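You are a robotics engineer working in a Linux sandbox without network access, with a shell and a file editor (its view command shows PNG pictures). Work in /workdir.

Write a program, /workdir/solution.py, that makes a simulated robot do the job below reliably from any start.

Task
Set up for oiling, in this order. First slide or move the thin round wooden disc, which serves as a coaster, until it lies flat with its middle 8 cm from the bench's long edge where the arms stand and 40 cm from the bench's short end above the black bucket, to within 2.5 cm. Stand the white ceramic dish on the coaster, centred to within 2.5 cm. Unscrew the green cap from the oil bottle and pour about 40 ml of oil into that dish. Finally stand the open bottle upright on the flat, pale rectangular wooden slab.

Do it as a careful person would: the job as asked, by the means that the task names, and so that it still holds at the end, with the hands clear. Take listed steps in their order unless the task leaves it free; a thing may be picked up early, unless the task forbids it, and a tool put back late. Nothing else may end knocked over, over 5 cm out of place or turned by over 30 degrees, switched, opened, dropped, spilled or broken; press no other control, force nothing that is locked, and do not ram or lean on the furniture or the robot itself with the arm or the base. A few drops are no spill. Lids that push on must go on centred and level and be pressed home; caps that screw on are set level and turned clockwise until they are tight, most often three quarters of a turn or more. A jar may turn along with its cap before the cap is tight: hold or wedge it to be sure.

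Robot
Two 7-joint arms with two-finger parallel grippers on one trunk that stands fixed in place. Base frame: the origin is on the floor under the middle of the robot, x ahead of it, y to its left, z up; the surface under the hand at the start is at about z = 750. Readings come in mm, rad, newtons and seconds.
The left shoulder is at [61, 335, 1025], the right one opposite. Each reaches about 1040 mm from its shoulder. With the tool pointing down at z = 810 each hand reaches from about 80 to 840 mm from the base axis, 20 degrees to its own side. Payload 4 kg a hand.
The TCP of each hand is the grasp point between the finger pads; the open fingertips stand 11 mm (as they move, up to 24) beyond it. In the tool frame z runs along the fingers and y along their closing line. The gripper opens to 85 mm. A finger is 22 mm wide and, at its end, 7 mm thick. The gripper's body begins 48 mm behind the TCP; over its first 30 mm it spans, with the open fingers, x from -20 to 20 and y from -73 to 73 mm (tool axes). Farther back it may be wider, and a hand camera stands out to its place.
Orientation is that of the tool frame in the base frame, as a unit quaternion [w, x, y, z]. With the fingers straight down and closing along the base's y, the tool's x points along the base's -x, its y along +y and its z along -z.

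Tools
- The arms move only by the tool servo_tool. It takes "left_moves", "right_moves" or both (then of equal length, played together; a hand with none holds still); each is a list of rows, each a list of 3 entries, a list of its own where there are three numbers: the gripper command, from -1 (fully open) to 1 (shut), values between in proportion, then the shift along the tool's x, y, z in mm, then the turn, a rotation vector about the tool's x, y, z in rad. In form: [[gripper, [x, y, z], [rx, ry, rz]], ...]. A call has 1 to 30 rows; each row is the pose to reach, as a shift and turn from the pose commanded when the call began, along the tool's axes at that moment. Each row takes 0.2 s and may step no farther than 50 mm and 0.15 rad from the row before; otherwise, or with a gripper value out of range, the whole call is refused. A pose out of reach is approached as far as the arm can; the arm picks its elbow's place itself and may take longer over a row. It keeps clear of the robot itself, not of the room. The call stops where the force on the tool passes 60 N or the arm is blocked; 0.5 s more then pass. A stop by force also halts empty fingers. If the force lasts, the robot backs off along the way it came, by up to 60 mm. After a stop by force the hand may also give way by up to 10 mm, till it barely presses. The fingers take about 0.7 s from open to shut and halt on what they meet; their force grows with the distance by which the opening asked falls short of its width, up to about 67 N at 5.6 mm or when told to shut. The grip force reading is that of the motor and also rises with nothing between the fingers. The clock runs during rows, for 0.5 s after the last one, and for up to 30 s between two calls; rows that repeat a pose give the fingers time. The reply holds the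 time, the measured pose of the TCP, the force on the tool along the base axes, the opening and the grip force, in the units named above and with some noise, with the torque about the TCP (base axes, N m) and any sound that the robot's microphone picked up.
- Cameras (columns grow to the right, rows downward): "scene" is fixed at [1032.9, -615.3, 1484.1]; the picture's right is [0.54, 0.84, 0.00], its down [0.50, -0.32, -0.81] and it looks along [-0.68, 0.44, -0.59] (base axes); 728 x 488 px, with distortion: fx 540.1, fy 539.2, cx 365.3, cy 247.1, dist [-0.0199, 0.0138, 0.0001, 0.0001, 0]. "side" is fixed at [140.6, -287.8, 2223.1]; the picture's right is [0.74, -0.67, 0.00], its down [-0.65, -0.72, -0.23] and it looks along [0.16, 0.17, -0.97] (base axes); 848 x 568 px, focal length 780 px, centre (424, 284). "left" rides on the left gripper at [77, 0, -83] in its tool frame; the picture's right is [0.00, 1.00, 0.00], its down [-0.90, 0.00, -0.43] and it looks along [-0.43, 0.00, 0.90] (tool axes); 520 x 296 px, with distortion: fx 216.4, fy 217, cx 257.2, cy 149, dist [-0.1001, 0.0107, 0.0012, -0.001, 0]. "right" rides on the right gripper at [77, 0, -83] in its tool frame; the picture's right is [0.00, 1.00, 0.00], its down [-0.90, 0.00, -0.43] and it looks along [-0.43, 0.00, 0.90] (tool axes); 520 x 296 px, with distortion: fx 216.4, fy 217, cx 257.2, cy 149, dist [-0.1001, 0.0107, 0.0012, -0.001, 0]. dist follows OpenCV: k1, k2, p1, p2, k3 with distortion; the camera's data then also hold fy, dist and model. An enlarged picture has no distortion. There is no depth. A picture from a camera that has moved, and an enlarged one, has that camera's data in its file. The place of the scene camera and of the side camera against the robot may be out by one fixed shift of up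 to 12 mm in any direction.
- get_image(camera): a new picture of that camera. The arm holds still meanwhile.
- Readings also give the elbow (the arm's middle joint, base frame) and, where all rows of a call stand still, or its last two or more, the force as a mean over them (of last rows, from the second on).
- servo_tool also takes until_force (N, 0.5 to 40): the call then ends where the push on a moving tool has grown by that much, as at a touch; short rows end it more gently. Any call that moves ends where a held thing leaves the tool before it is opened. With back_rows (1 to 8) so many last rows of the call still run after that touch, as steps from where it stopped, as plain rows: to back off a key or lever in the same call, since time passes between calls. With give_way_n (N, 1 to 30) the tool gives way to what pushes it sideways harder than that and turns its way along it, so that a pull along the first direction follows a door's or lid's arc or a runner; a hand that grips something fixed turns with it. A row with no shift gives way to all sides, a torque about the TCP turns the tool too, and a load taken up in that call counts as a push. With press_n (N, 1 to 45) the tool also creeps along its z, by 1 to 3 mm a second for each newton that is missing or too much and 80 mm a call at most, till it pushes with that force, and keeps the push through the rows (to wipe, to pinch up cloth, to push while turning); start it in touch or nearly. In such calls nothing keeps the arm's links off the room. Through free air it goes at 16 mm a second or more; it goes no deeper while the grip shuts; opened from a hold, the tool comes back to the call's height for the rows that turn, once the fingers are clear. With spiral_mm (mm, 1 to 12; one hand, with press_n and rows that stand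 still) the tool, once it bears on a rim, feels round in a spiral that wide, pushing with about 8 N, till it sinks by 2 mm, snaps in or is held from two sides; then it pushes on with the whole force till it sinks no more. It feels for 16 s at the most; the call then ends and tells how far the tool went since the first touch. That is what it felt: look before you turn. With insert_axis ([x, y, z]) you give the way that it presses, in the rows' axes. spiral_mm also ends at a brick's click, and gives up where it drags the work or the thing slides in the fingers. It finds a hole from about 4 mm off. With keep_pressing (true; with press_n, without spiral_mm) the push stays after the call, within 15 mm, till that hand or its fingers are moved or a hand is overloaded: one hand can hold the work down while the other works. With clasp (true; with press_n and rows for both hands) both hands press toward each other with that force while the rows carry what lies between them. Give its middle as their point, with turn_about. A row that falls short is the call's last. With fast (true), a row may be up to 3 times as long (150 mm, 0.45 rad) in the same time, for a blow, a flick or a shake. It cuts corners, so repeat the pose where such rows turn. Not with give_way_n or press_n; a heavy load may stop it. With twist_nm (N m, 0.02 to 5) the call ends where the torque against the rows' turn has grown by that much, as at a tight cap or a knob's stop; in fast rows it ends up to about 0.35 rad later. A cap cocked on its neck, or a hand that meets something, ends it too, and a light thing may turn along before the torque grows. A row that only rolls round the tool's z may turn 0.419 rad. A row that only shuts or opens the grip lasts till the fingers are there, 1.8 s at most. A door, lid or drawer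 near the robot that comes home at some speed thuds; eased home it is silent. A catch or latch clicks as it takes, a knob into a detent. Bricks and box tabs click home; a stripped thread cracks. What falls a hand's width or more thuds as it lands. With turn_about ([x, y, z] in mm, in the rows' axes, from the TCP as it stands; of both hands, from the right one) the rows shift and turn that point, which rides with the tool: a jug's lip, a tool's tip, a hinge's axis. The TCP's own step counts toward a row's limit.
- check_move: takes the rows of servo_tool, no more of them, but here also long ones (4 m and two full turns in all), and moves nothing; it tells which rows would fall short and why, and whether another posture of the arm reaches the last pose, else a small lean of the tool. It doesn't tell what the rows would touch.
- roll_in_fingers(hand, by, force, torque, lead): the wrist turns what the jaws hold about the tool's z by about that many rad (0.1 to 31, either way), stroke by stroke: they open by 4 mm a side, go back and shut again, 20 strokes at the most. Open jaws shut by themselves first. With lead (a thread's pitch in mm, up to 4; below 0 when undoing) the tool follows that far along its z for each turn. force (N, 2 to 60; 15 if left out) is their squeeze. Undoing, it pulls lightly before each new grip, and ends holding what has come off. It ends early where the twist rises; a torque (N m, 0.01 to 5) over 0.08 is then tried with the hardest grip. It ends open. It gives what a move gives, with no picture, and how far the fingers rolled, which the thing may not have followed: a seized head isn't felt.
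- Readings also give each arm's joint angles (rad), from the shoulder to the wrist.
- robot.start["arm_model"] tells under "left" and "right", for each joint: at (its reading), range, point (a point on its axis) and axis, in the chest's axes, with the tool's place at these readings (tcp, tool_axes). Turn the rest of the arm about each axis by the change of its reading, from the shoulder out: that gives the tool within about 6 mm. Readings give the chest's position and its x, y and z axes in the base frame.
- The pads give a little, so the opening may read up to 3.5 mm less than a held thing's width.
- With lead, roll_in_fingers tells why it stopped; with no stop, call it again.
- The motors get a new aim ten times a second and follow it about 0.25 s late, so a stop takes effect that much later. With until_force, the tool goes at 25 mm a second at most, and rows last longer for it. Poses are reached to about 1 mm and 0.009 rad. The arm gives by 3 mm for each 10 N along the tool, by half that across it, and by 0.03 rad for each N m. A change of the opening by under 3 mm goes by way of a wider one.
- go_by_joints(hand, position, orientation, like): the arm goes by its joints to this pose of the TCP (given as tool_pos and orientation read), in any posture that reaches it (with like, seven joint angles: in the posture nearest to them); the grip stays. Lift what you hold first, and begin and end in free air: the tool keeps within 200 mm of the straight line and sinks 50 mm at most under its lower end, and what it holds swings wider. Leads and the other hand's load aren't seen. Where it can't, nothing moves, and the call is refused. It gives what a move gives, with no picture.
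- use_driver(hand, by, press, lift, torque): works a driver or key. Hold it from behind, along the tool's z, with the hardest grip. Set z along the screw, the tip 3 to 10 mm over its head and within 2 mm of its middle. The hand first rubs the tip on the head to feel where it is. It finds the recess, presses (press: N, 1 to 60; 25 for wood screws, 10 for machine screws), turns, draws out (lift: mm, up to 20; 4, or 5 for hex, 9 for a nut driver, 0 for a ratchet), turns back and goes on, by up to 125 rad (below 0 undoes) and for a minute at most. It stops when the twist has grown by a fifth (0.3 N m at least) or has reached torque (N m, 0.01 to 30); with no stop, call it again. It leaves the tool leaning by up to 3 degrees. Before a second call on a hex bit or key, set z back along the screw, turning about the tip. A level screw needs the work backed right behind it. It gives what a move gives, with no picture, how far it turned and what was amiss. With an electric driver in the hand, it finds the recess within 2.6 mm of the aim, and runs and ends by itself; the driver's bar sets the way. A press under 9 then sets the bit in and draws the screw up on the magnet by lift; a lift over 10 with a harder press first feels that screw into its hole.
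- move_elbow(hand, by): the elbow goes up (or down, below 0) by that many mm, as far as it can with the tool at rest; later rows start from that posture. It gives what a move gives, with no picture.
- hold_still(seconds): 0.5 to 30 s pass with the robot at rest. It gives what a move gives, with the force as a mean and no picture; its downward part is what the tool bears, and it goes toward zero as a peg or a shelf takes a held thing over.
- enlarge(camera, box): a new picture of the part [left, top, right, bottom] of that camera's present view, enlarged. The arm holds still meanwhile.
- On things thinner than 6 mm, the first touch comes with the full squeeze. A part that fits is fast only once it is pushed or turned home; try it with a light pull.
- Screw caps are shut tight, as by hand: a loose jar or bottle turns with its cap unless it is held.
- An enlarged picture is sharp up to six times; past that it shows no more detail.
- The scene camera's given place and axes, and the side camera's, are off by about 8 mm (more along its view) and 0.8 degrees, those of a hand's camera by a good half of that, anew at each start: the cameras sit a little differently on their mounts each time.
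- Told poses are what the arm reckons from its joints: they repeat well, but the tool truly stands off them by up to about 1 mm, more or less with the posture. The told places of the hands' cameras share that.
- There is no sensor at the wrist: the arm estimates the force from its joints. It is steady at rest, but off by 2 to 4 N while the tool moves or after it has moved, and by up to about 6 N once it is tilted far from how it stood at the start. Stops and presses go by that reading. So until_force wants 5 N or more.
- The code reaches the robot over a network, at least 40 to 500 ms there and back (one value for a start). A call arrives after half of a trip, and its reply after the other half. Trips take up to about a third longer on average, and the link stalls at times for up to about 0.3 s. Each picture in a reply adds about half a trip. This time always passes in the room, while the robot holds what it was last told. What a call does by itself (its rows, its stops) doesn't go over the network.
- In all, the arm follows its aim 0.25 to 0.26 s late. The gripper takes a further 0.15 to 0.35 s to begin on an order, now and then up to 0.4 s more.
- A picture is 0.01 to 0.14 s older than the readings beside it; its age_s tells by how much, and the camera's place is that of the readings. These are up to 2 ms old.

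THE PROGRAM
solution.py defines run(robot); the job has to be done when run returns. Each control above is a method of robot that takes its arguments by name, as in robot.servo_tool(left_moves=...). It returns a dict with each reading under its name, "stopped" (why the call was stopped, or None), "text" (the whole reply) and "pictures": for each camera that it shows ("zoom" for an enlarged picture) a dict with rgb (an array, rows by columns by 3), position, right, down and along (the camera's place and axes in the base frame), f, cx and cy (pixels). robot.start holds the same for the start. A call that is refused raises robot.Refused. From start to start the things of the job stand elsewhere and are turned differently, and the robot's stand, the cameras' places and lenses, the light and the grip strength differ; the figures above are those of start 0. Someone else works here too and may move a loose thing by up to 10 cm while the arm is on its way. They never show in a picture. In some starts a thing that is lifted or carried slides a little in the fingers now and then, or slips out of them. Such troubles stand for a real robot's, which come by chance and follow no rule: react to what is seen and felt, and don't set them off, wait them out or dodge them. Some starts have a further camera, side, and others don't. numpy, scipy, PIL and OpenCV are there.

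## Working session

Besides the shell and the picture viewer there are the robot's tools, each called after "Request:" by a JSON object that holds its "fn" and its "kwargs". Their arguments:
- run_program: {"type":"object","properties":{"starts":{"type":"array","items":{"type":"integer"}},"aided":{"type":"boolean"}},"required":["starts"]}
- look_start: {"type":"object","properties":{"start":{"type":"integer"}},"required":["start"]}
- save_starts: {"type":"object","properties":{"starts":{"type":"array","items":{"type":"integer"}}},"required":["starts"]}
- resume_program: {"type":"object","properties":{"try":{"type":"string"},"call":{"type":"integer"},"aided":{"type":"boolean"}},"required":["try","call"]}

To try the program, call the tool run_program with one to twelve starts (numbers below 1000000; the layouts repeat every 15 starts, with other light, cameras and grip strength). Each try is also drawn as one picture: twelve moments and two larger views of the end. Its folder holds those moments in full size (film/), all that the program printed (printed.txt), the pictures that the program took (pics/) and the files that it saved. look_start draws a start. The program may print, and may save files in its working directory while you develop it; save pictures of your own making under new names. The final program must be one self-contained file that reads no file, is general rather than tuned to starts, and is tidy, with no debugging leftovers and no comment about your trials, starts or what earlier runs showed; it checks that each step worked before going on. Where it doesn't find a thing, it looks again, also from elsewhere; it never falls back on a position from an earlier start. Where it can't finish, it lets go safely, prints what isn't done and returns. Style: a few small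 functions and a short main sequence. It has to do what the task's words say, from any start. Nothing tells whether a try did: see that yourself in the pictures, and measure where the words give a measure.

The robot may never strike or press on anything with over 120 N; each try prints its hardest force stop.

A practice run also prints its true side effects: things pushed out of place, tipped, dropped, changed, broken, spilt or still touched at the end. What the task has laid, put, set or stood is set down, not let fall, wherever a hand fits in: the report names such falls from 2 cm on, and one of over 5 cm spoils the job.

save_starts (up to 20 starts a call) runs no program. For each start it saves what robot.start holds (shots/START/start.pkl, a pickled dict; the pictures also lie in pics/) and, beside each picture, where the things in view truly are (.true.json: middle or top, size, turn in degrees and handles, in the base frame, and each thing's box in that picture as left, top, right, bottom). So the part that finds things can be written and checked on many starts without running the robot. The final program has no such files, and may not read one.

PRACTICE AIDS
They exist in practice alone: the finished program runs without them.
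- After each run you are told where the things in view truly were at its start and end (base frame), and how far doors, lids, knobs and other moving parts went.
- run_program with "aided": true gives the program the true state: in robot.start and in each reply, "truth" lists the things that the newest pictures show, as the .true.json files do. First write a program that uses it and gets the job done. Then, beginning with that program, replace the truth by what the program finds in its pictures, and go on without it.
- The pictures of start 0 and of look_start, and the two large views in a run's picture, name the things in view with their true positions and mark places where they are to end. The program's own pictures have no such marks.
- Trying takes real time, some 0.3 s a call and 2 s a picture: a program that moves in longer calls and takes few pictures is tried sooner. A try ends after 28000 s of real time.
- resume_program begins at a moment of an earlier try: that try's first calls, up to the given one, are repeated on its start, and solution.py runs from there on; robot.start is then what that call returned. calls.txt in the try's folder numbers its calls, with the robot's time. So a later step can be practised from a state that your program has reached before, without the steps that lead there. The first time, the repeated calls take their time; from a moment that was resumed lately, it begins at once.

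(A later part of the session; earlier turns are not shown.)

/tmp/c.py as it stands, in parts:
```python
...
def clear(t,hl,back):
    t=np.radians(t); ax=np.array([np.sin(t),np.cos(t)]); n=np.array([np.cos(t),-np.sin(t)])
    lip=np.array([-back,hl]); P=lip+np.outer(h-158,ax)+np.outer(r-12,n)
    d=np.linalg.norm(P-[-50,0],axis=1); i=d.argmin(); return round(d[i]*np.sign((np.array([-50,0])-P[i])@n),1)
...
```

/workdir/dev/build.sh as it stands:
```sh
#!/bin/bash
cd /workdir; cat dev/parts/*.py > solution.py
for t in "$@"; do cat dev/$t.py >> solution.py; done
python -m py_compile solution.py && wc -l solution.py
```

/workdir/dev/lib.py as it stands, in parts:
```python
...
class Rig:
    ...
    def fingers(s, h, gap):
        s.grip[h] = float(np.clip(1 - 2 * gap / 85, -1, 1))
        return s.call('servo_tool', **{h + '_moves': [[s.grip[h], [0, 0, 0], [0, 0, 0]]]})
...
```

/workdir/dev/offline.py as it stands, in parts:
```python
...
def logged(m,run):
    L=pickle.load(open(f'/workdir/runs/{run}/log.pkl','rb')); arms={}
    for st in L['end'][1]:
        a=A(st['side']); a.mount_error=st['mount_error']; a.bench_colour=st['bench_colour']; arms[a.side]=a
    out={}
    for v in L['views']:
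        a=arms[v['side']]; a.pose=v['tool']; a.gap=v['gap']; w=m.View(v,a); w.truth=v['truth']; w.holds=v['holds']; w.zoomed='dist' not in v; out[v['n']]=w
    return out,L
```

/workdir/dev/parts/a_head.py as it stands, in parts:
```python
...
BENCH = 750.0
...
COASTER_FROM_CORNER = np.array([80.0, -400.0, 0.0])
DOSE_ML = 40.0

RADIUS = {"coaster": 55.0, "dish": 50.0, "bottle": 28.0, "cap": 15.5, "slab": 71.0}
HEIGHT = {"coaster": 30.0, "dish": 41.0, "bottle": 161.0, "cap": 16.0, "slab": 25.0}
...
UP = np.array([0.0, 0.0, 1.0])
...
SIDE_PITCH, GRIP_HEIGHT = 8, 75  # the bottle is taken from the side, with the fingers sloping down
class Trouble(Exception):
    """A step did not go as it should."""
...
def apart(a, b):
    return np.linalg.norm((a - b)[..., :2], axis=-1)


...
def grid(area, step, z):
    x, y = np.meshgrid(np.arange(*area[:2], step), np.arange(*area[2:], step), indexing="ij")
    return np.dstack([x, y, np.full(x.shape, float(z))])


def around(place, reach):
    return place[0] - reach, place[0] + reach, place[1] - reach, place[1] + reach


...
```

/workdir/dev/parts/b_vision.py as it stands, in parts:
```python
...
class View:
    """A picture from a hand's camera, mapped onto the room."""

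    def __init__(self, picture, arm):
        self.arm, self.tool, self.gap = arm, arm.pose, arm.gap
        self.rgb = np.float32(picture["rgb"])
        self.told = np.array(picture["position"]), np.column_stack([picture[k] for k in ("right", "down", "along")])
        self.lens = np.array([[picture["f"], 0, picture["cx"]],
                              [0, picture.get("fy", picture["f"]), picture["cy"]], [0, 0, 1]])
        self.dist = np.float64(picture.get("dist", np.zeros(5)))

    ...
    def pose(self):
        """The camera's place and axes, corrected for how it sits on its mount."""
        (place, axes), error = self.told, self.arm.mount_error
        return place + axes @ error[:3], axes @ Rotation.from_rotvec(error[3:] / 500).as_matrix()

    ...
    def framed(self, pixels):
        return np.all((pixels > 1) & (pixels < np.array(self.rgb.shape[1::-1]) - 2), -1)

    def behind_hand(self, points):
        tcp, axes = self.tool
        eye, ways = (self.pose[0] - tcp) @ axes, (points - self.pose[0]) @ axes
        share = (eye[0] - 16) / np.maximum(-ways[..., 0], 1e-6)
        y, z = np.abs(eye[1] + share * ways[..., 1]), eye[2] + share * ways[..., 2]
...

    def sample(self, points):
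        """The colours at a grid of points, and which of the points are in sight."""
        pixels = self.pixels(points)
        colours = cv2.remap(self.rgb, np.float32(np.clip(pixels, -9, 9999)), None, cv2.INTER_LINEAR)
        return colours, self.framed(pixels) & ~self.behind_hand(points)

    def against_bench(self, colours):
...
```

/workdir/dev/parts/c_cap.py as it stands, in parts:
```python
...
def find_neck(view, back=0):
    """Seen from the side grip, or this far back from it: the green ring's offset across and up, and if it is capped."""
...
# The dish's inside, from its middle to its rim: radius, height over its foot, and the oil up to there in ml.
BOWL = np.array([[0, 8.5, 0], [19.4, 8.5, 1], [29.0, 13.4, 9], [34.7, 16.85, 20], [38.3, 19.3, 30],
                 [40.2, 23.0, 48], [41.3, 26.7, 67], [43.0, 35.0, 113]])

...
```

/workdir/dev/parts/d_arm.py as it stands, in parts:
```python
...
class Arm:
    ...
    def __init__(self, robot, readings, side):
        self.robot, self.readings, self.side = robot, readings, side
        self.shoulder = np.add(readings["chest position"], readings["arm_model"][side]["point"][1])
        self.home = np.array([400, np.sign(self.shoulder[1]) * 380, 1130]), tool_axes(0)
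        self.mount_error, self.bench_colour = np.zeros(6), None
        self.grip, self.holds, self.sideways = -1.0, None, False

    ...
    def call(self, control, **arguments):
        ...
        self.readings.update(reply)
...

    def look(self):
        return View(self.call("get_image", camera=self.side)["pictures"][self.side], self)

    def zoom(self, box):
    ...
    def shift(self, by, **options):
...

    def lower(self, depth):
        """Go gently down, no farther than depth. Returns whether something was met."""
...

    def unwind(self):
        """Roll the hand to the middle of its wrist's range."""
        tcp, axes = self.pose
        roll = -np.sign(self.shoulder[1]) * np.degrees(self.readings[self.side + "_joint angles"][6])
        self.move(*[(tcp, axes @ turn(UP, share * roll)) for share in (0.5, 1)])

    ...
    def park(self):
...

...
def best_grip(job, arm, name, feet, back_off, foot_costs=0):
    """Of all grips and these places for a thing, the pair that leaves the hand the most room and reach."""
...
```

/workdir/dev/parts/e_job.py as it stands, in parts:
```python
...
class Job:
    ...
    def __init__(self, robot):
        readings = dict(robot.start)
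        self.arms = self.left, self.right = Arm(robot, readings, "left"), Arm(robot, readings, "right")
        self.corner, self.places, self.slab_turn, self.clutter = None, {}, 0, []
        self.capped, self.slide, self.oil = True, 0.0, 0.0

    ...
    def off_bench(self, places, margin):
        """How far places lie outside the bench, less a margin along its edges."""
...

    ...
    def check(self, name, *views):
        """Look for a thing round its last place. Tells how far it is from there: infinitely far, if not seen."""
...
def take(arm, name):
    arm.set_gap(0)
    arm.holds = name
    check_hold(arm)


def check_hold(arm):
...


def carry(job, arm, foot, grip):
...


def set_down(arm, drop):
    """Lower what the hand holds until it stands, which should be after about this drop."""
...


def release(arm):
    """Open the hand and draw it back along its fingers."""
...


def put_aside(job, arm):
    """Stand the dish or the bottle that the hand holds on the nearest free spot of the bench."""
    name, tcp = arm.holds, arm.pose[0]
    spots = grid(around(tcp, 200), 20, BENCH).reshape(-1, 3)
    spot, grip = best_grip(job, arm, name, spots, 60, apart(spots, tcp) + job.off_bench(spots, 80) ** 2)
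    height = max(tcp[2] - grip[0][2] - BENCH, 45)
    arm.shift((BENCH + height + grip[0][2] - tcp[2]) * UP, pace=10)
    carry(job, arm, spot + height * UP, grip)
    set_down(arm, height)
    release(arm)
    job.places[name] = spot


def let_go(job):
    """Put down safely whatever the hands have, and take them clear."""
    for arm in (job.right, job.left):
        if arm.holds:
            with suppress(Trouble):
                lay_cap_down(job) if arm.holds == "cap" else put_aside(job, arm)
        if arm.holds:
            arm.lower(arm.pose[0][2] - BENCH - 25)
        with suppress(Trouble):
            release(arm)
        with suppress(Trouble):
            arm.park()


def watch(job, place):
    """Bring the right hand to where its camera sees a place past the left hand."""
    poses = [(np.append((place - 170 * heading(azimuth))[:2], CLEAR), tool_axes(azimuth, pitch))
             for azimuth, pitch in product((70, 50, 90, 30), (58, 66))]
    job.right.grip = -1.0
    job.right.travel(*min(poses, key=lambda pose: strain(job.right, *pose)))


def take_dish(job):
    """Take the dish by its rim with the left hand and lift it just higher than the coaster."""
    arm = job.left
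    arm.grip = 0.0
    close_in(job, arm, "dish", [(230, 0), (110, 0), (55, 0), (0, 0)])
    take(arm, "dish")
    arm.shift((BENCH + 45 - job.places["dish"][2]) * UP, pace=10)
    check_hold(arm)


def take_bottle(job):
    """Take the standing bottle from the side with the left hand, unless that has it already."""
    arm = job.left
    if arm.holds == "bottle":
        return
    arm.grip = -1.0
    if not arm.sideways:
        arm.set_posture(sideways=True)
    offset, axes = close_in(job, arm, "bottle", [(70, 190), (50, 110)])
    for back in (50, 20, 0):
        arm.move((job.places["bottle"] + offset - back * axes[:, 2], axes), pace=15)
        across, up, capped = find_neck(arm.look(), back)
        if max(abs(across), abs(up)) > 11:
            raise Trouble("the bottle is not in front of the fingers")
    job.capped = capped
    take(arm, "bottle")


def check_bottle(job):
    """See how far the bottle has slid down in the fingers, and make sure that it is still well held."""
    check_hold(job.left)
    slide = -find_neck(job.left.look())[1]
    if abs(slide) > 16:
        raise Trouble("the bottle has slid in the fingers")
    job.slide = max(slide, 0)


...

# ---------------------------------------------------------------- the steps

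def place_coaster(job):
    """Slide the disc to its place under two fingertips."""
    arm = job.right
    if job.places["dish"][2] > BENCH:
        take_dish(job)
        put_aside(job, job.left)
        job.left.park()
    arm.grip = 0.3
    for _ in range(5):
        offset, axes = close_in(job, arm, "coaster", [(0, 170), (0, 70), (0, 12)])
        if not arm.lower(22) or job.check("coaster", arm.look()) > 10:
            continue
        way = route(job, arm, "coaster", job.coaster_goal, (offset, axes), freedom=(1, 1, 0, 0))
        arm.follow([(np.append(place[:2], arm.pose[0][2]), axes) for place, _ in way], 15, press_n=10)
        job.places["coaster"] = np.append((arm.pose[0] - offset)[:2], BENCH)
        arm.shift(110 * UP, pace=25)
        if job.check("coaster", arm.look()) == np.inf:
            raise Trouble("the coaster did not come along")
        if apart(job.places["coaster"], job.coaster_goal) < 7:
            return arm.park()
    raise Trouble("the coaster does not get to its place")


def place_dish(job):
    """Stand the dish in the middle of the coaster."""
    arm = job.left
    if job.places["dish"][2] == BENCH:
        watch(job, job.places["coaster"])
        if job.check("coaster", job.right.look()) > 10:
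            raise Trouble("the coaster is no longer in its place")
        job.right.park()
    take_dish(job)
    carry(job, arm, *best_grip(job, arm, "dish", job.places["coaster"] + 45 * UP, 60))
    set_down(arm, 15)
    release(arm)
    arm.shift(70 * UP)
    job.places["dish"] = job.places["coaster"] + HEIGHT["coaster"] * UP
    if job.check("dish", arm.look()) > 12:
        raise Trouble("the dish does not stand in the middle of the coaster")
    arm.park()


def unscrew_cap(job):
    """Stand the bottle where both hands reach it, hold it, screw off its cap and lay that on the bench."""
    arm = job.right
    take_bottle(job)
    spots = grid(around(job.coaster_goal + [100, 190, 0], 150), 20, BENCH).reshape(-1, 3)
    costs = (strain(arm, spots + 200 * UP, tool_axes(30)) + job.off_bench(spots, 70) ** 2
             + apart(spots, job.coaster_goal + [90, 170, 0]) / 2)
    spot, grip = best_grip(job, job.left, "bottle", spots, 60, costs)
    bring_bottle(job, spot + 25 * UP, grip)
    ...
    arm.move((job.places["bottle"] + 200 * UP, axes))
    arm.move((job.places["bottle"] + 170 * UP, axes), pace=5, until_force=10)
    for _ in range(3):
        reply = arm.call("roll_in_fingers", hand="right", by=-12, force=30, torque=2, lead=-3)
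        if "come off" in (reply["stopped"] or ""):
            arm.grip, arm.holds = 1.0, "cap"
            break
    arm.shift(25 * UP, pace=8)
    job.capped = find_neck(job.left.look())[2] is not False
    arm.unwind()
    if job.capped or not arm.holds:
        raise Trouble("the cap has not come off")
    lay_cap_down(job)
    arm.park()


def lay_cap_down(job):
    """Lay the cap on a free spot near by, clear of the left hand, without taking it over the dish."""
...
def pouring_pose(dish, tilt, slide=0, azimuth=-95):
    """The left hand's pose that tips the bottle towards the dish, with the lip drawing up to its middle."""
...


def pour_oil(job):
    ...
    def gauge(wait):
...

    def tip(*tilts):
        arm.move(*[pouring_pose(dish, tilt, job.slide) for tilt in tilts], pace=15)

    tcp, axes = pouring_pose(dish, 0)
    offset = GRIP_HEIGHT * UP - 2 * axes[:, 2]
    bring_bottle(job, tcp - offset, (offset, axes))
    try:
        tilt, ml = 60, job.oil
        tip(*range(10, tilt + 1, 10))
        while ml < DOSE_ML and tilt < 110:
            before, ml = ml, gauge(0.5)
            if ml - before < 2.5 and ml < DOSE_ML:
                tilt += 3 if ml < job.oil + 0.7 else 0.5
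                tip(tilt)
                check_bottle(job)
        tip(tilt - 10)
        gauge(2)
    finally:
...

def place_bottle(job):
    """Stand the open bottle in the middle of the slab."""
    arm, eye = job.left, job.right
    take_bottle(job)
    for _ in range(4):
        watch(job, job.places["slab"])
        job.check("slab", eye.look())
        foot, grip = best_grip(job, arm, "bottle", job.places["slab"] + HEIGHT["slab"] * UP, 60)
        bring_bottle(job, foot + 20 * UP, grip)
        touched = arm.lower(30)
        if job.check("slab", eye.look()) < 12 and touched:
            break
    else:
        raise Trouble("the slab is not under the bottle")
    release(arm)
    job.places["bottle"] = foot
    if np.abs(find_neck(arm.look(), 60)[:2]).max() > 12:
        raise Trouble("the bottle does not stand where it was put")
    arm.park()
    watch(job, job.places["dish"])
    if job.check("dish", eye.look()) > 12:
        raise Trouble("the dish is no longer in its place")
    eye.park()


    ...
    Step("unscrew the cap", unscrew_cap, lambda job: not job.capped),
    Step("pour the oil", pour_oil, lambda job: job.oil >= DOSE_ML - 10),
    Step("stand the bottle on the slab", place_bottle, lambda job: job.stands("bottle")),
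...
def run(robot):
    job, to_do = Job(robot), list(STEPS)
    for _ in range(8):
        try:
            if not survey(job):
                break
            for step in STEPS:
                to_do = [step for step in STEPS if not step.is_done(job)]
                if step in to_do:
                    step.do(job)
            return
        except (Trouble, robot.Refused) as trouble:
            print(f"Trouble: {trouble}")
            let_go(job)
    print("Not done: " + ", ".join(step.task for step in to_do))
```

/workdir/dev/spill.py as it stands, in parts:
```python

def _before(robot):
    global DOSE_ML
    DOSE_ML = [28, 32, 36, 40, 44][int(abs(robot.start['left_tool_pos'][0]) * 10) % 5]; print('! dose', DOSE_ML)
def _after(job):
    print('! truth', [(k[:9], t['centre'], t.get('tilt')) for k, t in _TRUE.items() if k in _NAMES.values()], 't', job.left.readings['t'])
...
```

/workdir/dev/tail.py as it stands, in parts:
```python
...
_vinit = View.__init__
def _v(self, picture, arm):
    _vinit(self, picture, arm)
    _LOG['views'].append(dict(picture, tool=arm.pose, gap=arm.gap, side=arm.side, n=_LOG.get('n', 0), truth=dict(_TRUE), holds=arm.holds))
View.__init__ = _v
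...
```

```bash
cd /workdir && cat > solution.py <<'EOF'
import numpy as np
from scipy.spatial.transform import Rotation
def run(robot):
    r = robot.start
    w, x, y, z = r["right_orientation"]; R = Rotation.from_quat([x, y, z, w]).as_matrix()
    d = np.array([30, -40, 0.]) @ R
    robot.servo_tool(right_moves=[[1, (d / 2).tolist(), [0, 0, 0]], [1, d.tolist(), [0, 0, 0]]])
    r = robot.servo_tool(right_moves=[[-1, [0, 0, 0], [0, 0, 0]]]); print(r["text"][-300:])
    r = robot.hold_still(seconds=3); print(r["text"][-200:])
    r = robot.get_image(camera="scene"); print([t for t in r["truth"] if "cap" in t["name"]])
EOF
```

```text
(no output)
```

Request:
{"fn": "resume_program", "kwargs": {"try": "016_start4", "call": 80, "aided": true}}

```text
start 4: the program ran to its end; ended at 194 s after 4 calls; force stops 0; side effects: oil bottle/cap tipped; oil bottle is still touched; picture: runs/017_start4/film.png
truly, at the start (base frame, mm): thin plinth middle [401.0, -170.0, 765.0], turned -135.0 degrees; carving bench top [660.0, -350.0, 750.0], turned -90.0 degrees; oil dish middle [911.0, 177.0, 771.0], turned 120.0 degrees; oil bottle middle [373.0, 288.0, 829.0], turned -113.0 degrees; square plinth middle [560.0, -4.0, 762.0], turned -166.0 degrees; oil bottle cap middle [373.0, 288.0, 903.0], turned -113.0 degrees; wax cake middle [640.0, 210.0, 759.0], turned -90.0 degrees; paint brush middle [740.0, 280.0, 757.0], turned 0.0 degrees
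truly, at the end (base frame, mm): thin plinth middle [391.0, -73.0, 765.0], turned -135.0 degrees; carving bench top [660.0, -350.0, 750.0], turned -90.0 degrees; oil dish middle [391.0, -77.0, 801.0], turned 118.0 degrees; oil bottle middle [479.0, 92.0, 830.0], turned -115.0 degrees; square plinth middle [560.0, -4.0, 762.0], turned -166.0 degrees; oil bottle cap middle [550.0, 58.0, 758.0], turned 86.0 degrees; wax cake middle [640.0, 210.0, 759.0], turned -90.0 degrees; paint brush middle [740.0, 280.0, 757.0], turned 0.0 degrees; small torso blank middle [861.0, -88.0, 778.0], turned 74.0 degrees; pale torso blank middle [814.0, -241.0, 782.0], turned 96.0 degrees; cotton rag middle [922.0, 85.0, 751.0], its own corners [[826.0, 155.0, 751.0], [857.0, -11.0, 754.0], [1018.0, 15.0, 753.0], [992.0, 181.0, 751.0]], 100% lying open
grasp_force: 0.2
right_joint angles: [0.567, 0.764, -0.304, 1.049, 0.211, 1.356, 0.55]
right_elbow: [308.2, -179.1, 1330.0]
right joints allow a turn about the tool's z of: [4.014, -2.793]
chest position: [-0.1, 0.0, 1024.8]
chest axes: [[1.0, 0.0, 0.0], [0.0, 1.0, 0.0], [0.0, 0.0, 1.0]]
heard: thud
joint angles: [0.567, 0.764, -0.304, 1.049, 0.211, 1.356, 0.55]
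right_elbow: [308.2, -179.1, 1330.0]
chest position: [-0.1, 0.0, 1024.8]
chest axes: [[1.0, 0.0, 0.0], [0.0, 1.0, 0.0], [0.0, 0.0, 1.0]]
[{'name': 'oil bottle cap', 'centre': [550.0, 58.0, 758.0], 'size': [30.0, 30.0, 16.0], 'yaw': 86.0, 'tilt': 180, 'foot_top_z': [750.0, 766.0]}]
```

```bash
cd /workdir && python - <<'EOF'
def edit(p,*pairs):
    s=open(p).read()
    for a,b in pairs:
        if isinstance(a,tuple): a=s[s.index(a[0]):s.index(a[1])]
        assert s.count(a)==1,(s.count(a),a)
        s=s.replace(a,b)
    open(p,'w').write(s)
edit('dev/parts/c_cap.py',
 ('''[29.0, 13.4, 9], [34.7, 16.85, 20], [38.3, 19.3, 30],
                 [40.2, 23.0, 48], [41.3, 26.7, 67], [43.0, 35.0, 113]])''','''[29.0, 13.4, 10], [34.7, 16.85, 22.5], [38.3, 19.3, 33.5],
                 [40.2, 23.0, 52], [41.3, 26.7, 71], [43.0, 35.0, 117]])'''))
edit('dev/parts/b_vision.py',
 ('''    def __init__(self, picture, arm):
        self.arm, self.tool, self.gap = arm, arm.pose, arm.gap
''','''    def __init__(self, picture, arm, screen=None):
        self.arm, self.tool, self.gap, self.screen = arm, arm.pose, arm.gap, screen
'''),
 ('''    def sample(self, points):
        """The colours at a grid of points, and which of the points are in sight."""
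        pixels = self.pixels(points)
        colours = cv2.remap(self.rgb, np.float32(np.clip(pixels, -9, 9999)), None, cv2.INTER_LINEAR)
        return colours, self.framed(pixels) & ~self.behind_hand(points)
''','''    def behind_screen(self, points):
        """Which points are hidden by the screen: a level disc, given by its middle and radius."""
        (middle, radius), eye = self.screen, self.pose[0]
        return apart(eye + (points - eye) * (middle[2] - eye[2]) / (points[..., 2:] - eye[2]), middle) < radius

    def sample(self, points):
        """The colours at a grid of points, and which of the points are in sight."""
        pixels = self.pixels(points)
        colours = cv2.remap(self.rgb, np.float32(np.clip(pixels, -9, 9999)), None, cv2.INTER_LINEAR)
        seen = self.framed(pixels) & ~self.behind_hand(points)
        return colours, seen & ~self.behind_screen(points) if self.screen else seen
'''))
edit('dev/parts/d_arm.py',
 ('''    def look(self):
        return View(self.call("get_image", camera=self.side)["pictures"][self.side], self)
''','''    def look(self, screen=None):
        return View(self.call("get_image", camera=self.side)["pictures"][self.side], self, screen)
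'''),
 ("self.grip, self.holds, self.sideways = -1.0, None, False","self.grip, self.holds, self.slide, self.sideways = -1.0, None, 0.0, False"),
 ("for share in (0.5, 1)])","for share in (0.5, 1)], pace=100)"))
edit('dev/parts/e_job.py',
 ("self.capped, self.slide, self.oil = True, 0.0, 0.0","self.capped, self.oil = True, 0.0"),
 ('''    arm.holds = name
    check_hold(arm)
''','''    arm.holds, arm.slide = name, 0.0
    check_hold(arm)
'''),
 (("def put_aside","def watch"),'''def put_aside(job, arm):
    """Stand the dish or the bottle that the hand holds on the nearest free spot of the bench."""
    name, tcp = arm.holds, arm.pose[0]
    if name == "bottle":
        look_at_bottle(job)
    spots = grid(around(tcp, 200), 20, BENCH).reshape(-1, 3)
    spot, grip = best_grip(job, arm, name, spots, 60, apart(spots, tcp) + job.off_bench(spots, 80) ** 2)
    height = max(tcp[2] - grip[0][2] - BENCH, 40 + arm.slide)
    arm.shift((BENCH + height + grip[0][2] - tcp[2]) * UP, pace=10)
    carry(job, arm, spot + height * UP, grip)
    set_down(arm, height)
    release(arm)
    job.places[name] = spot


def let_go(job):
    """Put down safely whatever the hands have, and take them clear."""
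    for arm in (job.right, job.left):
        with suppress(Trouble, arm.robot.Refused):
            if arm.holds:
                check_hold(arm)
                lay_cap_down(job) if arm.holds == "cap" else put_aside(job, arm)
        with suppress(Trouble, arm.robot.Refused):
            if arm.holds:
                arm.lower(arm.pose[0][2] - BENCH - 25)
            release(arm)
            arm.park()


'''),
 (("def check_bottle","# ---------------------------------------------------------------- the steps"),'''def look_at_bottle(job):
    """See whether the bottle in the hand has its cap on, and how far it has slid down in the fingers."""
    _, up, capped = find_neck(job.left.look())
    job.left.slide = np.clip(-0.7 * up, 0, 35)
    if capped is not None:
        job.capped = capped
    return abs(up) < 17


def check_bottle(job):
    check_hold(job.left)
    if not look_at_bottle(job):
        raise Trouble("the bottle has slid in the fingers")


def bring_bottle(job, foot, grip):
    """Lift the bottle in the hand a little and carry it, low over the bench, until its foot is at this place."""
    arm = job.left
    arm.shift(max(BENCH + 32 + GRIP_HEIGHT + arm.slide - arm.pose[0][2], 0) * UP, pace=10)
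    check_bottle(job)
    carry(job, arm, foot + arm.slide * UP, grip)
    check_bottle(job)


'''),
 ('''    if job.places["dish"][2] == BENCH:
        watch(job, job.places["coaster"])
        if job.check("coaster", job.right.look()) > 10:
            raise Trouble("the coaster is no longer in its place")
        job.right.park()
    take_dish(job)
''','''    take_dish(job)
'''),
 ('''    set_down(arm, 15)
    release(arm)
    arm.shift(70 * UP)
    job.places["dish"] = job.places["coaster"] + HEIGHT["coaster"] * UP
''','''    set_down(arm, 15)
    job.places["dish"] = job.places["coaster"] + HEIGHT["coaster"] * UP
    rim = job.places["dish"] + HEIGHT["dish"] * UP, RADIUS["dish"] + 3
    if 12 < job.check("coaster", arm.look(screen=rim)) < np.inf:
        raise Trouble("the coaster is no longer in its place")
    release(arm)
    arm.shift(70 * UP)
'''),
 ('''    job.capped = find_neck(job.left.look())[2] is not False
''','''    look_at_bottle(job)
'''),
 ("pouring_pose(dish, tilt, job.slide)","pouring_pose(dish, tilt, arm.slide)"),
 (("        while ml < DOSE_ML and","def place_bottle"),'''        while ml < DOSE_ML - AFTERFLOW_ML and tilt < 110:
            before, ml = ml, gauge(0.5)
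            if ml - before < 2.5 and ml < DOSE_ML - AFTERFLOW_ML:
                tilt += np.clip((DOSE_ML - 12 - ml) / 9, 0.4, 3)
                tip(tilt)
                check_bottle(job)
    finally:
        tip(*range(60, -1, -10))
        job.oil = gauge(1)
    eye.park()
    if job.oil < DOSE_ML - AFTERFLOW_ML:
        raise Trouble("too little oil has come")


'''),
 ("job.oil >= DOSE_ML - 10","job.oil >= DOSE_ML - AFTERFLOW_ML"),
 ('''            if max(abs''' if False else '''    job.capped = capped
    take(arm, "bottle")''' if False else '''        across, up, capped = find_neck(arm.look(), back)''','''        across, up, job.capped = find_neck(arm.look(), back)''') ,
)
edit('dev/parts/a_head.py',("DOSE_ML = 40.0\n","DOSE_ML, AFTERFLOW_ML = 40.0, 7.5  # so much more comes after the gauge says stop\n"))
edit('dev/tail.py',("def _v(self, picture, arm):\n    _vinit(self, picture, arm)","def _v(self, picture, arm, screen=None):\n    _vinit(self, picture, arm, screen)"),("holds=arm.holds))","holds=arm.holds, screen=screen))"))
edit('dev/offline.py',("w=m.View(v,a); w.truth","w=m.View(v,a,v.get('screen')); w.truth"))
EOF
sed -n '/^def take_bottle/,/^def look_at/p' dev/parts/e_job.py
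```

```text
def take_bottle(job):
    """Take the standing bottle from the side with the left hand, unless that has it already."""
    arm = job.left
    if arm.holds == "bottle":
        return
    arm.grip = -1.0
    if not arm.sideways:
        arm.set_posture(sideways=True)
    offset, axes = close_in(job, arm, "bottle", [(70, 190), (50, 110)])
    for back in (50, 20, 0):
        arm.move((job.places["bottle"] + offset - back * axes[:, 2], axes), pace=15)
        across, up, job.capped = find_neck(arm.look(), back)
        if max(abs(across), abs(up)) > 11:
            raise Trouble("the bottle is not in front of the fingers")
    job.capped = capped
    take(arm, "bottle")


def look_at_bottle(job):
```

```bash
cd /workdir && cat > dev/ed.py <<'EOF'
def edit(p,*pairs):
    p='/workdir/dev/'+p; s=open(p).read()
    for a,b in pairs:
        if isinstance(a,tuple): a=s[s.index(a[0]):s.index(a[1]) if a[1] else None]
        assert s.count(a)==1,(s.count(a),a)
        s=s.replace(a,b)
    open(p,'w').write(s)
EOF
cd dev && python - <<'EOF'
from ed import edit
edit('parts/e_job.py',
 ("across, up, job.capped = find_neck(arm.look(), back)","across, up, capped = find_neck(arm.look(), back)"),
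 (("def place_dish","def unscrew_cap"),'''def place_dish(job):
    """Stand the dish in the middle of the coaster."""
    arm, coaster = job.left, job.places["coaster"]

    def check_coaster(height):
        rim = coaster + (height + HEIGHT["dish"]) * UP, RADIUS["dish"] + 3
        if 12 < job.check("coaster", arm.look(screen=rim)) < np.inf:
            raise Trouble("the coaster is no longer in its place")

    take_dish(job)
    carry(job, arm, *best_grip(job, arm, "dish", coaster + 45 * UP, 60))
    check_coaster(45)
    set_down(arm, 15)
    check_coaster(HEIGHT["coaster"])
    release(arm)
    arm.shift(70 * UP)
    job.places["dish"] = coaster + HEIGHT["coaster"] * UP
    if job.check("dish", arm.look()) > 12:
        raise Trouble("the dish does not stand in the middle of the coaster")
    arm.park()


'''))
edit('spill.py',("    DOSE_ML = [28, 32, 36, 40, 44][int(abs(robot.start['left_tool_pos'][0]) * 10) % 5]; print('! dose', DOSE_ML)\n",""))
EOF
cd .. && dev/build.sh tail spill; sed -i 's/^    for _ in range(8):\r\?$/&/' solution.py; python - <<'EOF'
s=open('/workdir/solution.py').read().replace("    for _ in range(8):\n        try:","    for _ in range(5):\n        try:"); open('/workdir/solution.py','w').write(s)
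EOF
```

```text
1102 solution.py
```

Request:
{"fn": "run_program", "kwargs": {"starts": [15,16,17,18,20,21,22,23,24,25,26,28], "aided": true}}

```text
start 15: the program ran to its end; ended at 430 s after 249 calls; force stops 0; side effects: oil dish tipped; spilled 42 ml or g; oil dish is still touched; something was spilt; picture: runs/018_start15/film.png
truly, at the start (base frame, mm): thin plinth middle [413.0, -517.0, 765.0], turned 1.0 degrees; carving bench top [610.0, -350.0, 750.0], turned -90.0 degrees; oil dish middle [571.0, 83.0, 771.0], turned 153.0 degrees; oil bottle middle [395.0, 248.0, 829.0], turned -162.0 degrees; square plinth middle [607.0, -265.0, 762.0], turned 89.0 degrees; oil bottle cap middle [395.0, 248.0, 903.0], turned -162.0 degrees; sanding block middle [620.0, -420.0, 766.0], turned -82.0 degrees; wax cake middle [590.0, 210.0, 759.0], turned -90.0 degrees; pale torso blank middle [764.0, -241.0, 782.0], turned 96.0 degrees; sandpaper sheet middle [740.0, -430.0, 750.0], its own corners [[698.0, -386.0, 750.0], [684.0, -454.0, 750.0], [782.0, -475.0, 750.0], [796.0, -406.0, 750.0]], 100% lying open
truly, at the end (base frame, mm): thin plinth middle [341.0, -74.0, 765.0], turned 1.0 degrees; carving bench top [610.0, -350.0, 750.0], turned -90.0 degrees; oil dish middle [606.0, -34.0, 1163.0], turned -141.0 degrees; oil bottle middle [605.0, -141.0, 829.0], turned -175.0 degrees; square plinth middle [607.0, -265.0, 762.0], turned 89.0 degrees; oil bottle cap middle [482.0, -19.0, 758.0], turned -73.0 degrees; sanding block middle [620.0, -420.0, 766.0], turned -82.0 degrees; small torso blank middle [811.0, -89.0, 778.0], turned 74.0 degrees
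Trouble: the bottle has slid in the fingers
Not found: bottle
Not done: stand the bottle on the slab
! oil 40.6
! truth [('thin plin', [341.0, -74.0, 765.0], 0), ('oil dish', [342.0, -73.0, 801.0], 0), ('oil bottl', [605.0, -141.0, 829.0], 0), ('square pl', [607.0, -265.0, 762.0], 0)] t 396.8
! inverted [ 0.3 -0.8  0.4]
end t 430.4 calls 249

start 16: the program ran to its end; ended at 370 s after 181 calls; force stops 0; side effects: oil dish tipped; spilled 39 ml or g; oil dish is still touched; something was spilt; picture: runs/018_start16/film.png
truly, at the start (base frame, mm): thin plinth middle [645.0, -180.0, 765.0], turned 178.0 degrees; carving bench top [710.0, -300.0, 750.0], turned -90.0 degrees; oil dish middle [755.0, 152.0, 771.0], turned 80.0 degrees; oil bottle middle [607.0, 110.0, 829.0], turned -107.0 degrees; square plinth middle [564.0, -35.0, 762.0], turned -87.0 degrees; oil bottle cap middle [607.0, 110.0, 903.0], turned -107.0 degrees; sanding block middle [720.0, -370.0, 766.0], turned -82.0 degrees
truly, at the end (base frame, mm): thin plinth middle [439.0, -21.0, 765.0], turned 179.0 degrees; carving bench top [710.0, -300.0, 750.0], turned -90.0 degrees; oil dish middle [606.0, -37.0, 1158.0], turned -17.0 degrees; oil bottle middle [562.0, -36.0, 854.0], turned -115.0 degrees; square plinth middle [564.0, -35.0, 762.0], turned -87.0 degrees; oil bottle cap middle [658.0, -9.0, 758.0], turned 28.0 degrees
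! oil 40.6
! truth [('thin plin', [439.0, -21.0, 765.0], 0), ('oil dish', [440.0, -21.0, 801.0], 0), ('oil bottl', [562.0, -36.0, 854.0], 0), ('square pl', [564.0, -35.0, 762.0], 0)] t 327.7
! inverted [ 0.3 -0.9  0.4]
end t 370.3 calls 181

start 17: the program ran to its end; ended at 374 s after 207 calls; force stops 0; side effects: oil dish tipped; spilled 40 ml or g; oil dish is still touched; something was spilt; picture: runs/018_start17/film.png
truly, at the start (base frame, mm): thin plinth middle [482.0, -348.0, 765.0], turned -108.0 degrees; carving bench top [660.0, -250.0, 750.0], turned -90.0 degrees; oil dish middle [744.0, 277.0, 771.0], turned -95.0 degrees; oil bottle middle [378.0, 198.0, 829.0], turned -177.0 degrees; square plinth middle [652.0, -146.0, 762.0], turned -64.0 degrees; oil bottle cap middle [378.0, 198.0, 903.0], turned -177.0 degrees; sanding block middle [670.0, -320.0, 766.0], turned -82.0 degrees; wax cake middle [640.0, 310.0, 759.0], turned -90.0 degrees
truly, at the end (base frame, mm): thin plinth middle [391.0, 23.0, 765.0], turned -107.0 degrees; carving bench top [660.0, -250.0, 750.0], turned -90.0 degrees; oil dish middle [608.0, -37.0, 1157.0], turned 134.0 degrees; oil bottle middle [652.0, -148.0, 854.0], turned -168.0 degrees; square plinth middle [652.0, -146.0, 762.0], turned -64.0 degrees; oil bottle cap middle [529.0, 81.0, 758.0], turned -70.0 degrees
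Trouble: the bottle does not stand where it was put
! oil 40.6
! truth [('thin plin', [391.0, 23.0, 765.0], 0), ('oil dish', [394.0, 22.0, 801.0], 0), ('oil bottl', [652.0, -148.0, 854.0], 0), ('square pl', [652.0, -146.0, 762.0], 0)] t 339.6
! inverted [ 0.3 -0.9  0.4]
end t 373.5 calls 207

start 18: the program ran to its end; ended at 436 s after 224 calls; force stops 0; side effects: oil dish tipped; spilled 38 ml or g; oil dish is still touched; something was spilt; picture: runs/018_start18/film.png
truly, at the start (base frame, mm): thin plinth middle [530.0, -105.0, 765.0], turned -165.0 degrees; carving bench top [660.0, -250.0, 750.0], turned -90.0 degrees; oil dish middle [701.0, 76.0, 771.0], turned -34.0 degrees; oil bottle middle [409.0, 370.0, 829.0], turned -91.0 degrees; square plinth middle [535.0, 63.0, 762.0], turned 66.0 degrees; oil bottle cap middle [409.0, 370.0, 903.0], turned -91.0 degrees; wax cake middle [640.0, 310.0, 759.0], turned -90.0 degrees; paint brush middle [740.0, 380.0, 757.0], turned 0.0 degrees
truly, at the end (base frame, mm): thin plinth middle [391.0, 27.0, 765.0], turned -165.0 degrees; carving bench top [660.0, -250.0, 750.0], turned -90.0 degrees; oil dish middle [608.0, -35.0, 1158.0], turned 6.0 degrees; oil bottle middle [537.0, 53.0, 854.0], turned -87.0 degrees; square plinth middle [535.0, 63.0, 762.0], turned 66.0 degrees; oil bottle cap middle [630.0, 42.0, 758.0], turned 7.0 degrees
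Trouble: the right hand did not get to its place: it fell short
! oil 38.9
! truth [('thin plin', [391.0, 27.0, 765.0], 0), ('oil dish', [392.0, 26.0, 801.0], 0), ('oil bottl', [537.0, 53.0, 854.0], 0), ('square pl', [535.0, 63.0, 762.0], 0)] t 395.0
! inverted [ 0.3 -0.8  0.4]
end t 435.9 calls 224

start 20: the program ran to its end; ended at 330 s after 189 calls; force stops 0; side effects: oil dish tipped; spilled 41 ml or g; oil dish is still touched; something was spilt; picture: runs/018_start20/film.png
truly, at the start (base frame, mm): thin plinth middle [432.0, -415.0, 765.0], turned -28.0 degrees; carving bench top [660.0, -350.0, 750.0], turned -90.0 degrees; oil dish middle [580.0, 93.0, 771.0], turned -45.0 degrees; oil bottle middle [454.0, 124.0, 829.0], turned 118.0 degrees; square plinth middle [645.0, -167.0, 762.0], turned -130.0 degrees; oil bottle cap middle [454.0, 124.0, 903.0], turned 118.0 degrees; wax cake middle [640.0, 210.0, 759.0], turned -90.0 degrees
truly, at the end (base frame, mm): thin plinth middle [391.0, -74.0, 765.0], turned -30.0 degrees; carving bench top [660.0, -350.0, 750.0], turned -90.0 degrees; oil dish middle [607.0, -33.0, 1165.0], turned 34.0 degrees; oil bottle middle [645.0, -166.0, 854.0], turned 123.0 degrees; square plinth middle [645.0, -167.0, 762.0], turned -130.0 degrees; oil bottle cap middle [533.0, -22.0, 758.0], turned -132.0 degrees
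! oil 39.7
! truth [('thin plin', [391.0, -74.0, 765.0], 0), ('oil dish', [391.0, -74.0, 801.0], 0), ('oil bottl', [645.0, -166.0, 854.0], 0), ('square pl', [645.0, -167.0, 762.0], 0)] t 290.3
! inverted [ 0.3 -0.8  0.4]
end t 330.0 calls 189

start 21: the program ran to its end; ended at 327 s after 181 calls; force stops 0; side effects: oil dish tipped; spilled 42 ml or g; oil dish is still touched; something was spilt; picture: runs/018_start21/film.png
truly, at the start (base frame, mm): thin plinth middle [528.0, -404.0, 765.0], turned -149.0 degrees; carving bench top [660.0, -350.0, 750.0], turned -90.0 degrees; oil dish middle [659.0, 104.0, 771.0], turned 5.0 degrees; oil bottle middle [593.0, 302.0, 829.0], turned 23.0 degrees; square plinth middle [591.0, -126.0, 762.0], turned 122.0 degrees; oil bottle cap middle [593.0, 302.0, 903.0], turned 23.0 degrees; wax cake middle [640.0, 210.0, 759.0], turned -90.0 degrees
truly, at the end (base frame, mm): thin plinth middle [390.0, -71.0, 765.0], turned -149.0 degrees; carving bench top [660.0, -350.0, 750.0], turned -90.0 degrees; oil dish middle [606.0, -33.0, 1165.0], turned -10.0 degrees; oil bottle middle [592.0, -126.0, 854.0], turned 23.0 degrees; square plinth middle [591.0, -126.0, 762.0], turned 122.0 degrees; oil bottle cap middle [528.0, -21.0, 758.0], turned 127.0 degrees
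! oil 40.6
! truth [('thin plin', [390.0, -71.0, 765.0], 0), ('oil dish', [391.0, -72.0, 801.0], 0), ('oil bottl', [592.0, -126.0, 854.0], 0), ('square pl', [591.0, -126.0, 762.0], 0)] t 288.0
! inverted [ 0.3 -0.8  0.5]
end t 327.4 calls 181

start 22: the program ran to its end; ended at 344 s after 182 calls; force stops 0; side effects: oil dish tipped; spilled 40 ml or g; oil dish is still touched; something was spilt; picture: runs/018_start22/film.png
truly, at the start (base frame, mm): thin plinth middle [432.0, -437.0, 765.0], turned 136.0 degrees; carving bench top [610.0, -300.0, 750.0], turned -90.0 degrees; oil dish middle [563.0, 95.0, 771.0], turned 9.0 degrees; oil bottle middle [328.0, 254.0, 829.0], turned 130.0 degrees; square plinth middle [581.0, -149.0, 762.0], turned 1.0 degrees; oil bottle cap middle [328.0, 254.0, 903.0], turned 130.0 degrees; wax cake middle [590.0, 260.0, 759.0], turned -90.0 degrees; sanding block middle [620.0, -370.0, 766.0], turned -82.0 degrees
truly, at the end (base frame, mm): thin plinth middle [343.0, -23.0, 765.0], turned 136.0 degrees; carving bench top [610.0, -300.0, 750.0], turned -90.0 degrees; oil dish middle [608.0, -39.0, 1160.0], turned 7.0 degrees; oil bottle middle [579.0, -151.0, 854.0], turned 139.0 degrees; square plinth middle [581.0, -149.0, 762.0], turned 1.0 degrees; oil bottle cap middle [481.0, 31.0, 758.0], turned -128.0 degrees; sanding block middle [620.0, -370.0, 766.0], turned -82.0 degrees; small torso blank middle [811.0, -38.0, 778.0], turned 74.0 degrees; pale torso blank middle [764.0, -191.0, 782.0], turned 96.0 degrees
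! oil 39.7
! truth [('thin plin', [343.0, -23.0, 765.0], 0), ('oil dish', [341.0, -24.0, 801.0], 0), ('oil bottl', [579.0, -151.0, 854.0], 0), ('square pl', [581.0, -149.0, 762.0], 0)] t 303.2
! inverted [ 0.3 -0.9  0.4]
end t 343.7 calls 182

start 23: the program ran to its end; ended at 376 s after 195 calls; force stops 0; side effects: oil dish tipped; spilled 41 ml or g; oil dish is still touched; something was spilt; picture: runs/018_start23/film.png
truly, at the start (base frame, mm): thin plinth middle [594.0, -233.0, 765.0], turned 118.0 degrees; carving bench top [710.0, -300.0, 750.0], turned -90.0 degrees; oil dish middle [873.0, 222.0, 771.0], turned -88.0 degrees; oil bottle middle [598.0, 255.0, 829.0], turned 179.0 degrees; square plinth middle [646.0, 86.0, 762.0], turned -54.0 degrees; oil bottle cap middle [598.0, 255.0, 903.0], turned 179.0 degrees; wax cake middle [690.0, 260.0, 759.0], turned -90.0 degrees
truly, at the end (base frame, mm): thin plinth middle [441.0, -21.0, 765.0], turned 121.0 degrees; carving bench top [710.0, -300.0, 750.0], turned -90.0 degrees; oil dish middle [607.0, -37.0, 1159.0], turned 40.0 degrees; oil bottle middle [644.0, 88.0, 854.0], turned -176.0 degrees; square plinth middle [646.0, 86.0, 762.0], turned -54.0 degrees; oil bottle cap middle [540.0, -7.0, 758.0], turned -46.0 degrees
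! oil 38.9
! truth [('thin plin', [441.0, -21.0, 765.0], 0), ('oil dish', [444.0, -23.0, 801.0], 0), ('oil bottl', [644.0, 88.0, 854.0], 0), ('square pl', [646.0, 86.0, 762.0], 0)] t 333.3
! inverted [ 0.3 -0.8  0.4]
end t 375.5 calls 195

start 24: the program ran to its end; ended at 323 s after 193 calls; force stops 0; side effects: oil dish tipped; spilled 43 ml or g; oil dish is still touched; something was spilt; picture: runs/018_start24/film.png
truly, at the start (base frame, mm): thin plinth middle [532.0, -437.0, 765.0], turned 32.0 degrees; carving bench top [660.0, -350.0, 750.0], turned -90.0 degrees; oil dish middle [937.0, 237.0, 771.0], turned -177.0 degrees; oil bottle middle [362.0, 254.0, 829.0], turned 95.0 degrees; square plinth middle [638.0, -36.0, 762.0], turned 151.0 degrees; oil bottle cap middle [362.0, 254.0, 903.0], turned 95.0 degrees; wax cake middle [640.0, 210.0, 759.0], turned -90.0 degrees; paint brush middle [740.0, 280.0, 757.0], turned 0.0 degrees
truly, at the end (base frame, mm): thin plinth middle [390.0, -74.0, 765.0], turned 32.0 degrees; carving bench top [660.0, -350.0, 750.0], turned -90.0 degrees; oil dish middle [605.0, -33.0, 1165.0], turned -179.0 degrees; oil bottle middle [636.0, -34.0, 854.0], turned 96.0 degrees; square plinth middle [638.0, -36.0, 762.0], turned 151.0 degrees; oil bottle cap middle [529.0, -18.0, 758.0], turned -158.0 degrees
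! oil 43.3
! truth [('thin plin', [390.0, -74.0, 765.0], 0), ('oil dish', [392.0, -73.0, 801.0], 0), ('oil bottl', [636.0, -34.0, 854.0], 0), ('square pl', [638.0, -36.0, 762.0], 0)] t 283.6
! inverted [ 0.3 -0.8  0.4]
end t 322.8 calls 193

start 25: the program ran to its end; ended at 334 s after 183 calls; force stops 0; side effects: oil dish tipped; spilled 42 ml or g; oil dish is still touched; something was spilt; picture: runs/018_start25/film.png
truly, at the start (base frame, mm): thin plinth middle [539.0, -325.0, 765.0], turned -55.0 degrees; carving bench top [560.0, -400.0, 750.0], turned -90.0 degrees; oil dish middle [866.0, 208.0, 771.0], turned -165.0 degrees; oil bottle middle [473.0, -68.0, 829.0], turned 59.0 degrees; square plinth middle [591.0, -19.0, 762.0], turned 175.0 degrees; oil bottle cap middle [473.0, -68.0, 903.0], turned 59.0 degrees; wax cake middle [540.0, 160.0, 759.0], turned -90.0 degrees; paint brush middle [640.0, 230.0, 757.0], turned 0.0 degrees
truly, at the end (base frame, mm): thin plinth middle [289.0, -121.0, 765.0], turned -56.0 degrees; carving bench top [560.0, -400.0, 750.0], turned -90.0 degrees; oil dish middle [604.0, -29.0, 1171.0], turned -154.0 degrees; oil bottle middle [590.0, -18.0, 854.0], turned 59.0 degrees; square plinth middle [591.0, -19.0, 762.0], turned 175.0 degrees; sanding block middle [570.0, -470.0, 766.0], turned -82.0 degrees; oil bottle cap middle [428.0, -68.0, 758.0], turned 140.0 degrees; wax cake middle [540.0, 160.0, 759.0], turned -90.0 degrees; small torso blank middle [761.0, -139.0, 778.0], turned 74.0 degrees
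! oil 43.3
! truth [('thin plin', [289.0, -121.0, 765.0], 0), ('oil dish', [289.0, -122.0, 801.0], 0), ('oil bottl', [590.0, -18.0, 854.0], 0), ('square pl', [591.0, -19.0, 762.0], 0)] t 293.3
! inverted [ 0.3 -0.8  0.5]
end t 333.9 calls 183

start 26: the program ran to its end; ended at 451 s after 182 calls; force stops 0; side effects: oil dish tipped; spilled 39 ml or g; oil dish is still touched; something was spilt; picture: runs/018_start26/film.png
truly, at the start (base frame, mm): thin plinth middle [470.0, -213.0, 765.0], turned 166.0 degrees; carving bench top [710.0, -300.0, 750.0], turned -90.0 degrees; oil dish middle [941.0, 253.0, 771.0], turned -180.0 degrees; oil bottle middle [434.0, 316.0, 829.0], turned 160.0 degrees; square plinth middle [755.0, 143.0, 762.0], turned 135.0 degrees; oil bottle cap middle [434.0, 316.0, 903.0], turned 160.0 degrees; wax cake middle [690.0, 260.0, 759.0], turned -90.0 degrees
truly, at the end (base frame, mm): thin plinth middle [444.0, -24.0, 765.0], turned 165.0 degrees; carving bench top [710.0, -300.0, 750.0], turned -90.0 degrees; oil dish middle [607.0, -36.0, 1158.0], turned -171.0 degrees; oil bottle middle [751.0, 148.0, 854.0], turned 155.0 degrees; square plinth middle [755.0, 143.0, 762.0], turned 135.0 degrees; oil bottle cap middle [575.0, 21.0, 758.0], turned -93.0 degrees
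! oil 38.9
! truth [('thin plin', [444.0, -24.0, 765.0], 0), ('oil dish', [446.0, -25.0, 801.0], 0), ('oil bottl', [751.0, 148.0, 854.0], 0), ('square pl', [755.0, 143.0, 762.0], 0)] t 409.2
! inverted [ 0.3 -0.9  0.4]
end t 450.9 calls 182

start 28: the program ran to its end; ended at 326 s after 188 calls; force stops 0; side effects: oil dish tipped; spilled 43 ml or g; oil dish is still touched; something was spilt; picture: runs/018_start28/film.png
truly, at the start (base frame, mm): thin plinth middle [547.0, -57.0, 765.0], turned -96.0 degrees; carving bench top [710.0, -350.0, 750.0], turned -90.0 degrees; oil dish middle [694.0, 84.0, 771.0], turned -179.0 degrees; oil bottle middle [794.0, 67.0, 829.0], turned -109.0 degrees; square plinth middle [662.0, -244.0, 762.0], turned -95.0 degrees; wax cake middle [690.0, 210.0, 759.0], turned -90.0 degrees; oil bottle cap middle [794.0, 67.0, 903.0], turned -109.0 degrees; sanding block middle [720.0, -420.0, 766.0], turned -82.0 degrees; pale torso blank middle [864.0, -241.0, 782.0], turned 96.0 degrees; paint brush middle [790.0, 280.0, 757.0], turned 0.0 degrees
truly, at the end (base frame, mm): thin plinth middle [442.0, -71.0, 765.0], turned -99.0 degrees; carving bench top [710.0, -350.0, 750.0], turned -90.0 degrees; oil dish middle [607.0, -32.0, 1165.0], turned 180.0 degrees; oil bottle middle [660.0, -244.0, 854.0], turned -151.0 degrees; square plinth middle [662.0, -244.0, 762.0], turned -95.0 degrees; oil bottle cap middle [580.0, -19.0, 758.0], turned -55.0 degrees
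! oil 41.5
! truth [('thin plin', [442.0, -71.0, 765.0], 0), ('oil dish', [444.0, -73.0, 801.0], 0), ('oil bottl', [660.0, -244.0, 854.0], 0), ('square pl', [662.0, -244.0, 762.0], 0)] t 287.2
! inverted [ 0.3 -0.8  0.5]
end t 326.3 calls 188
```

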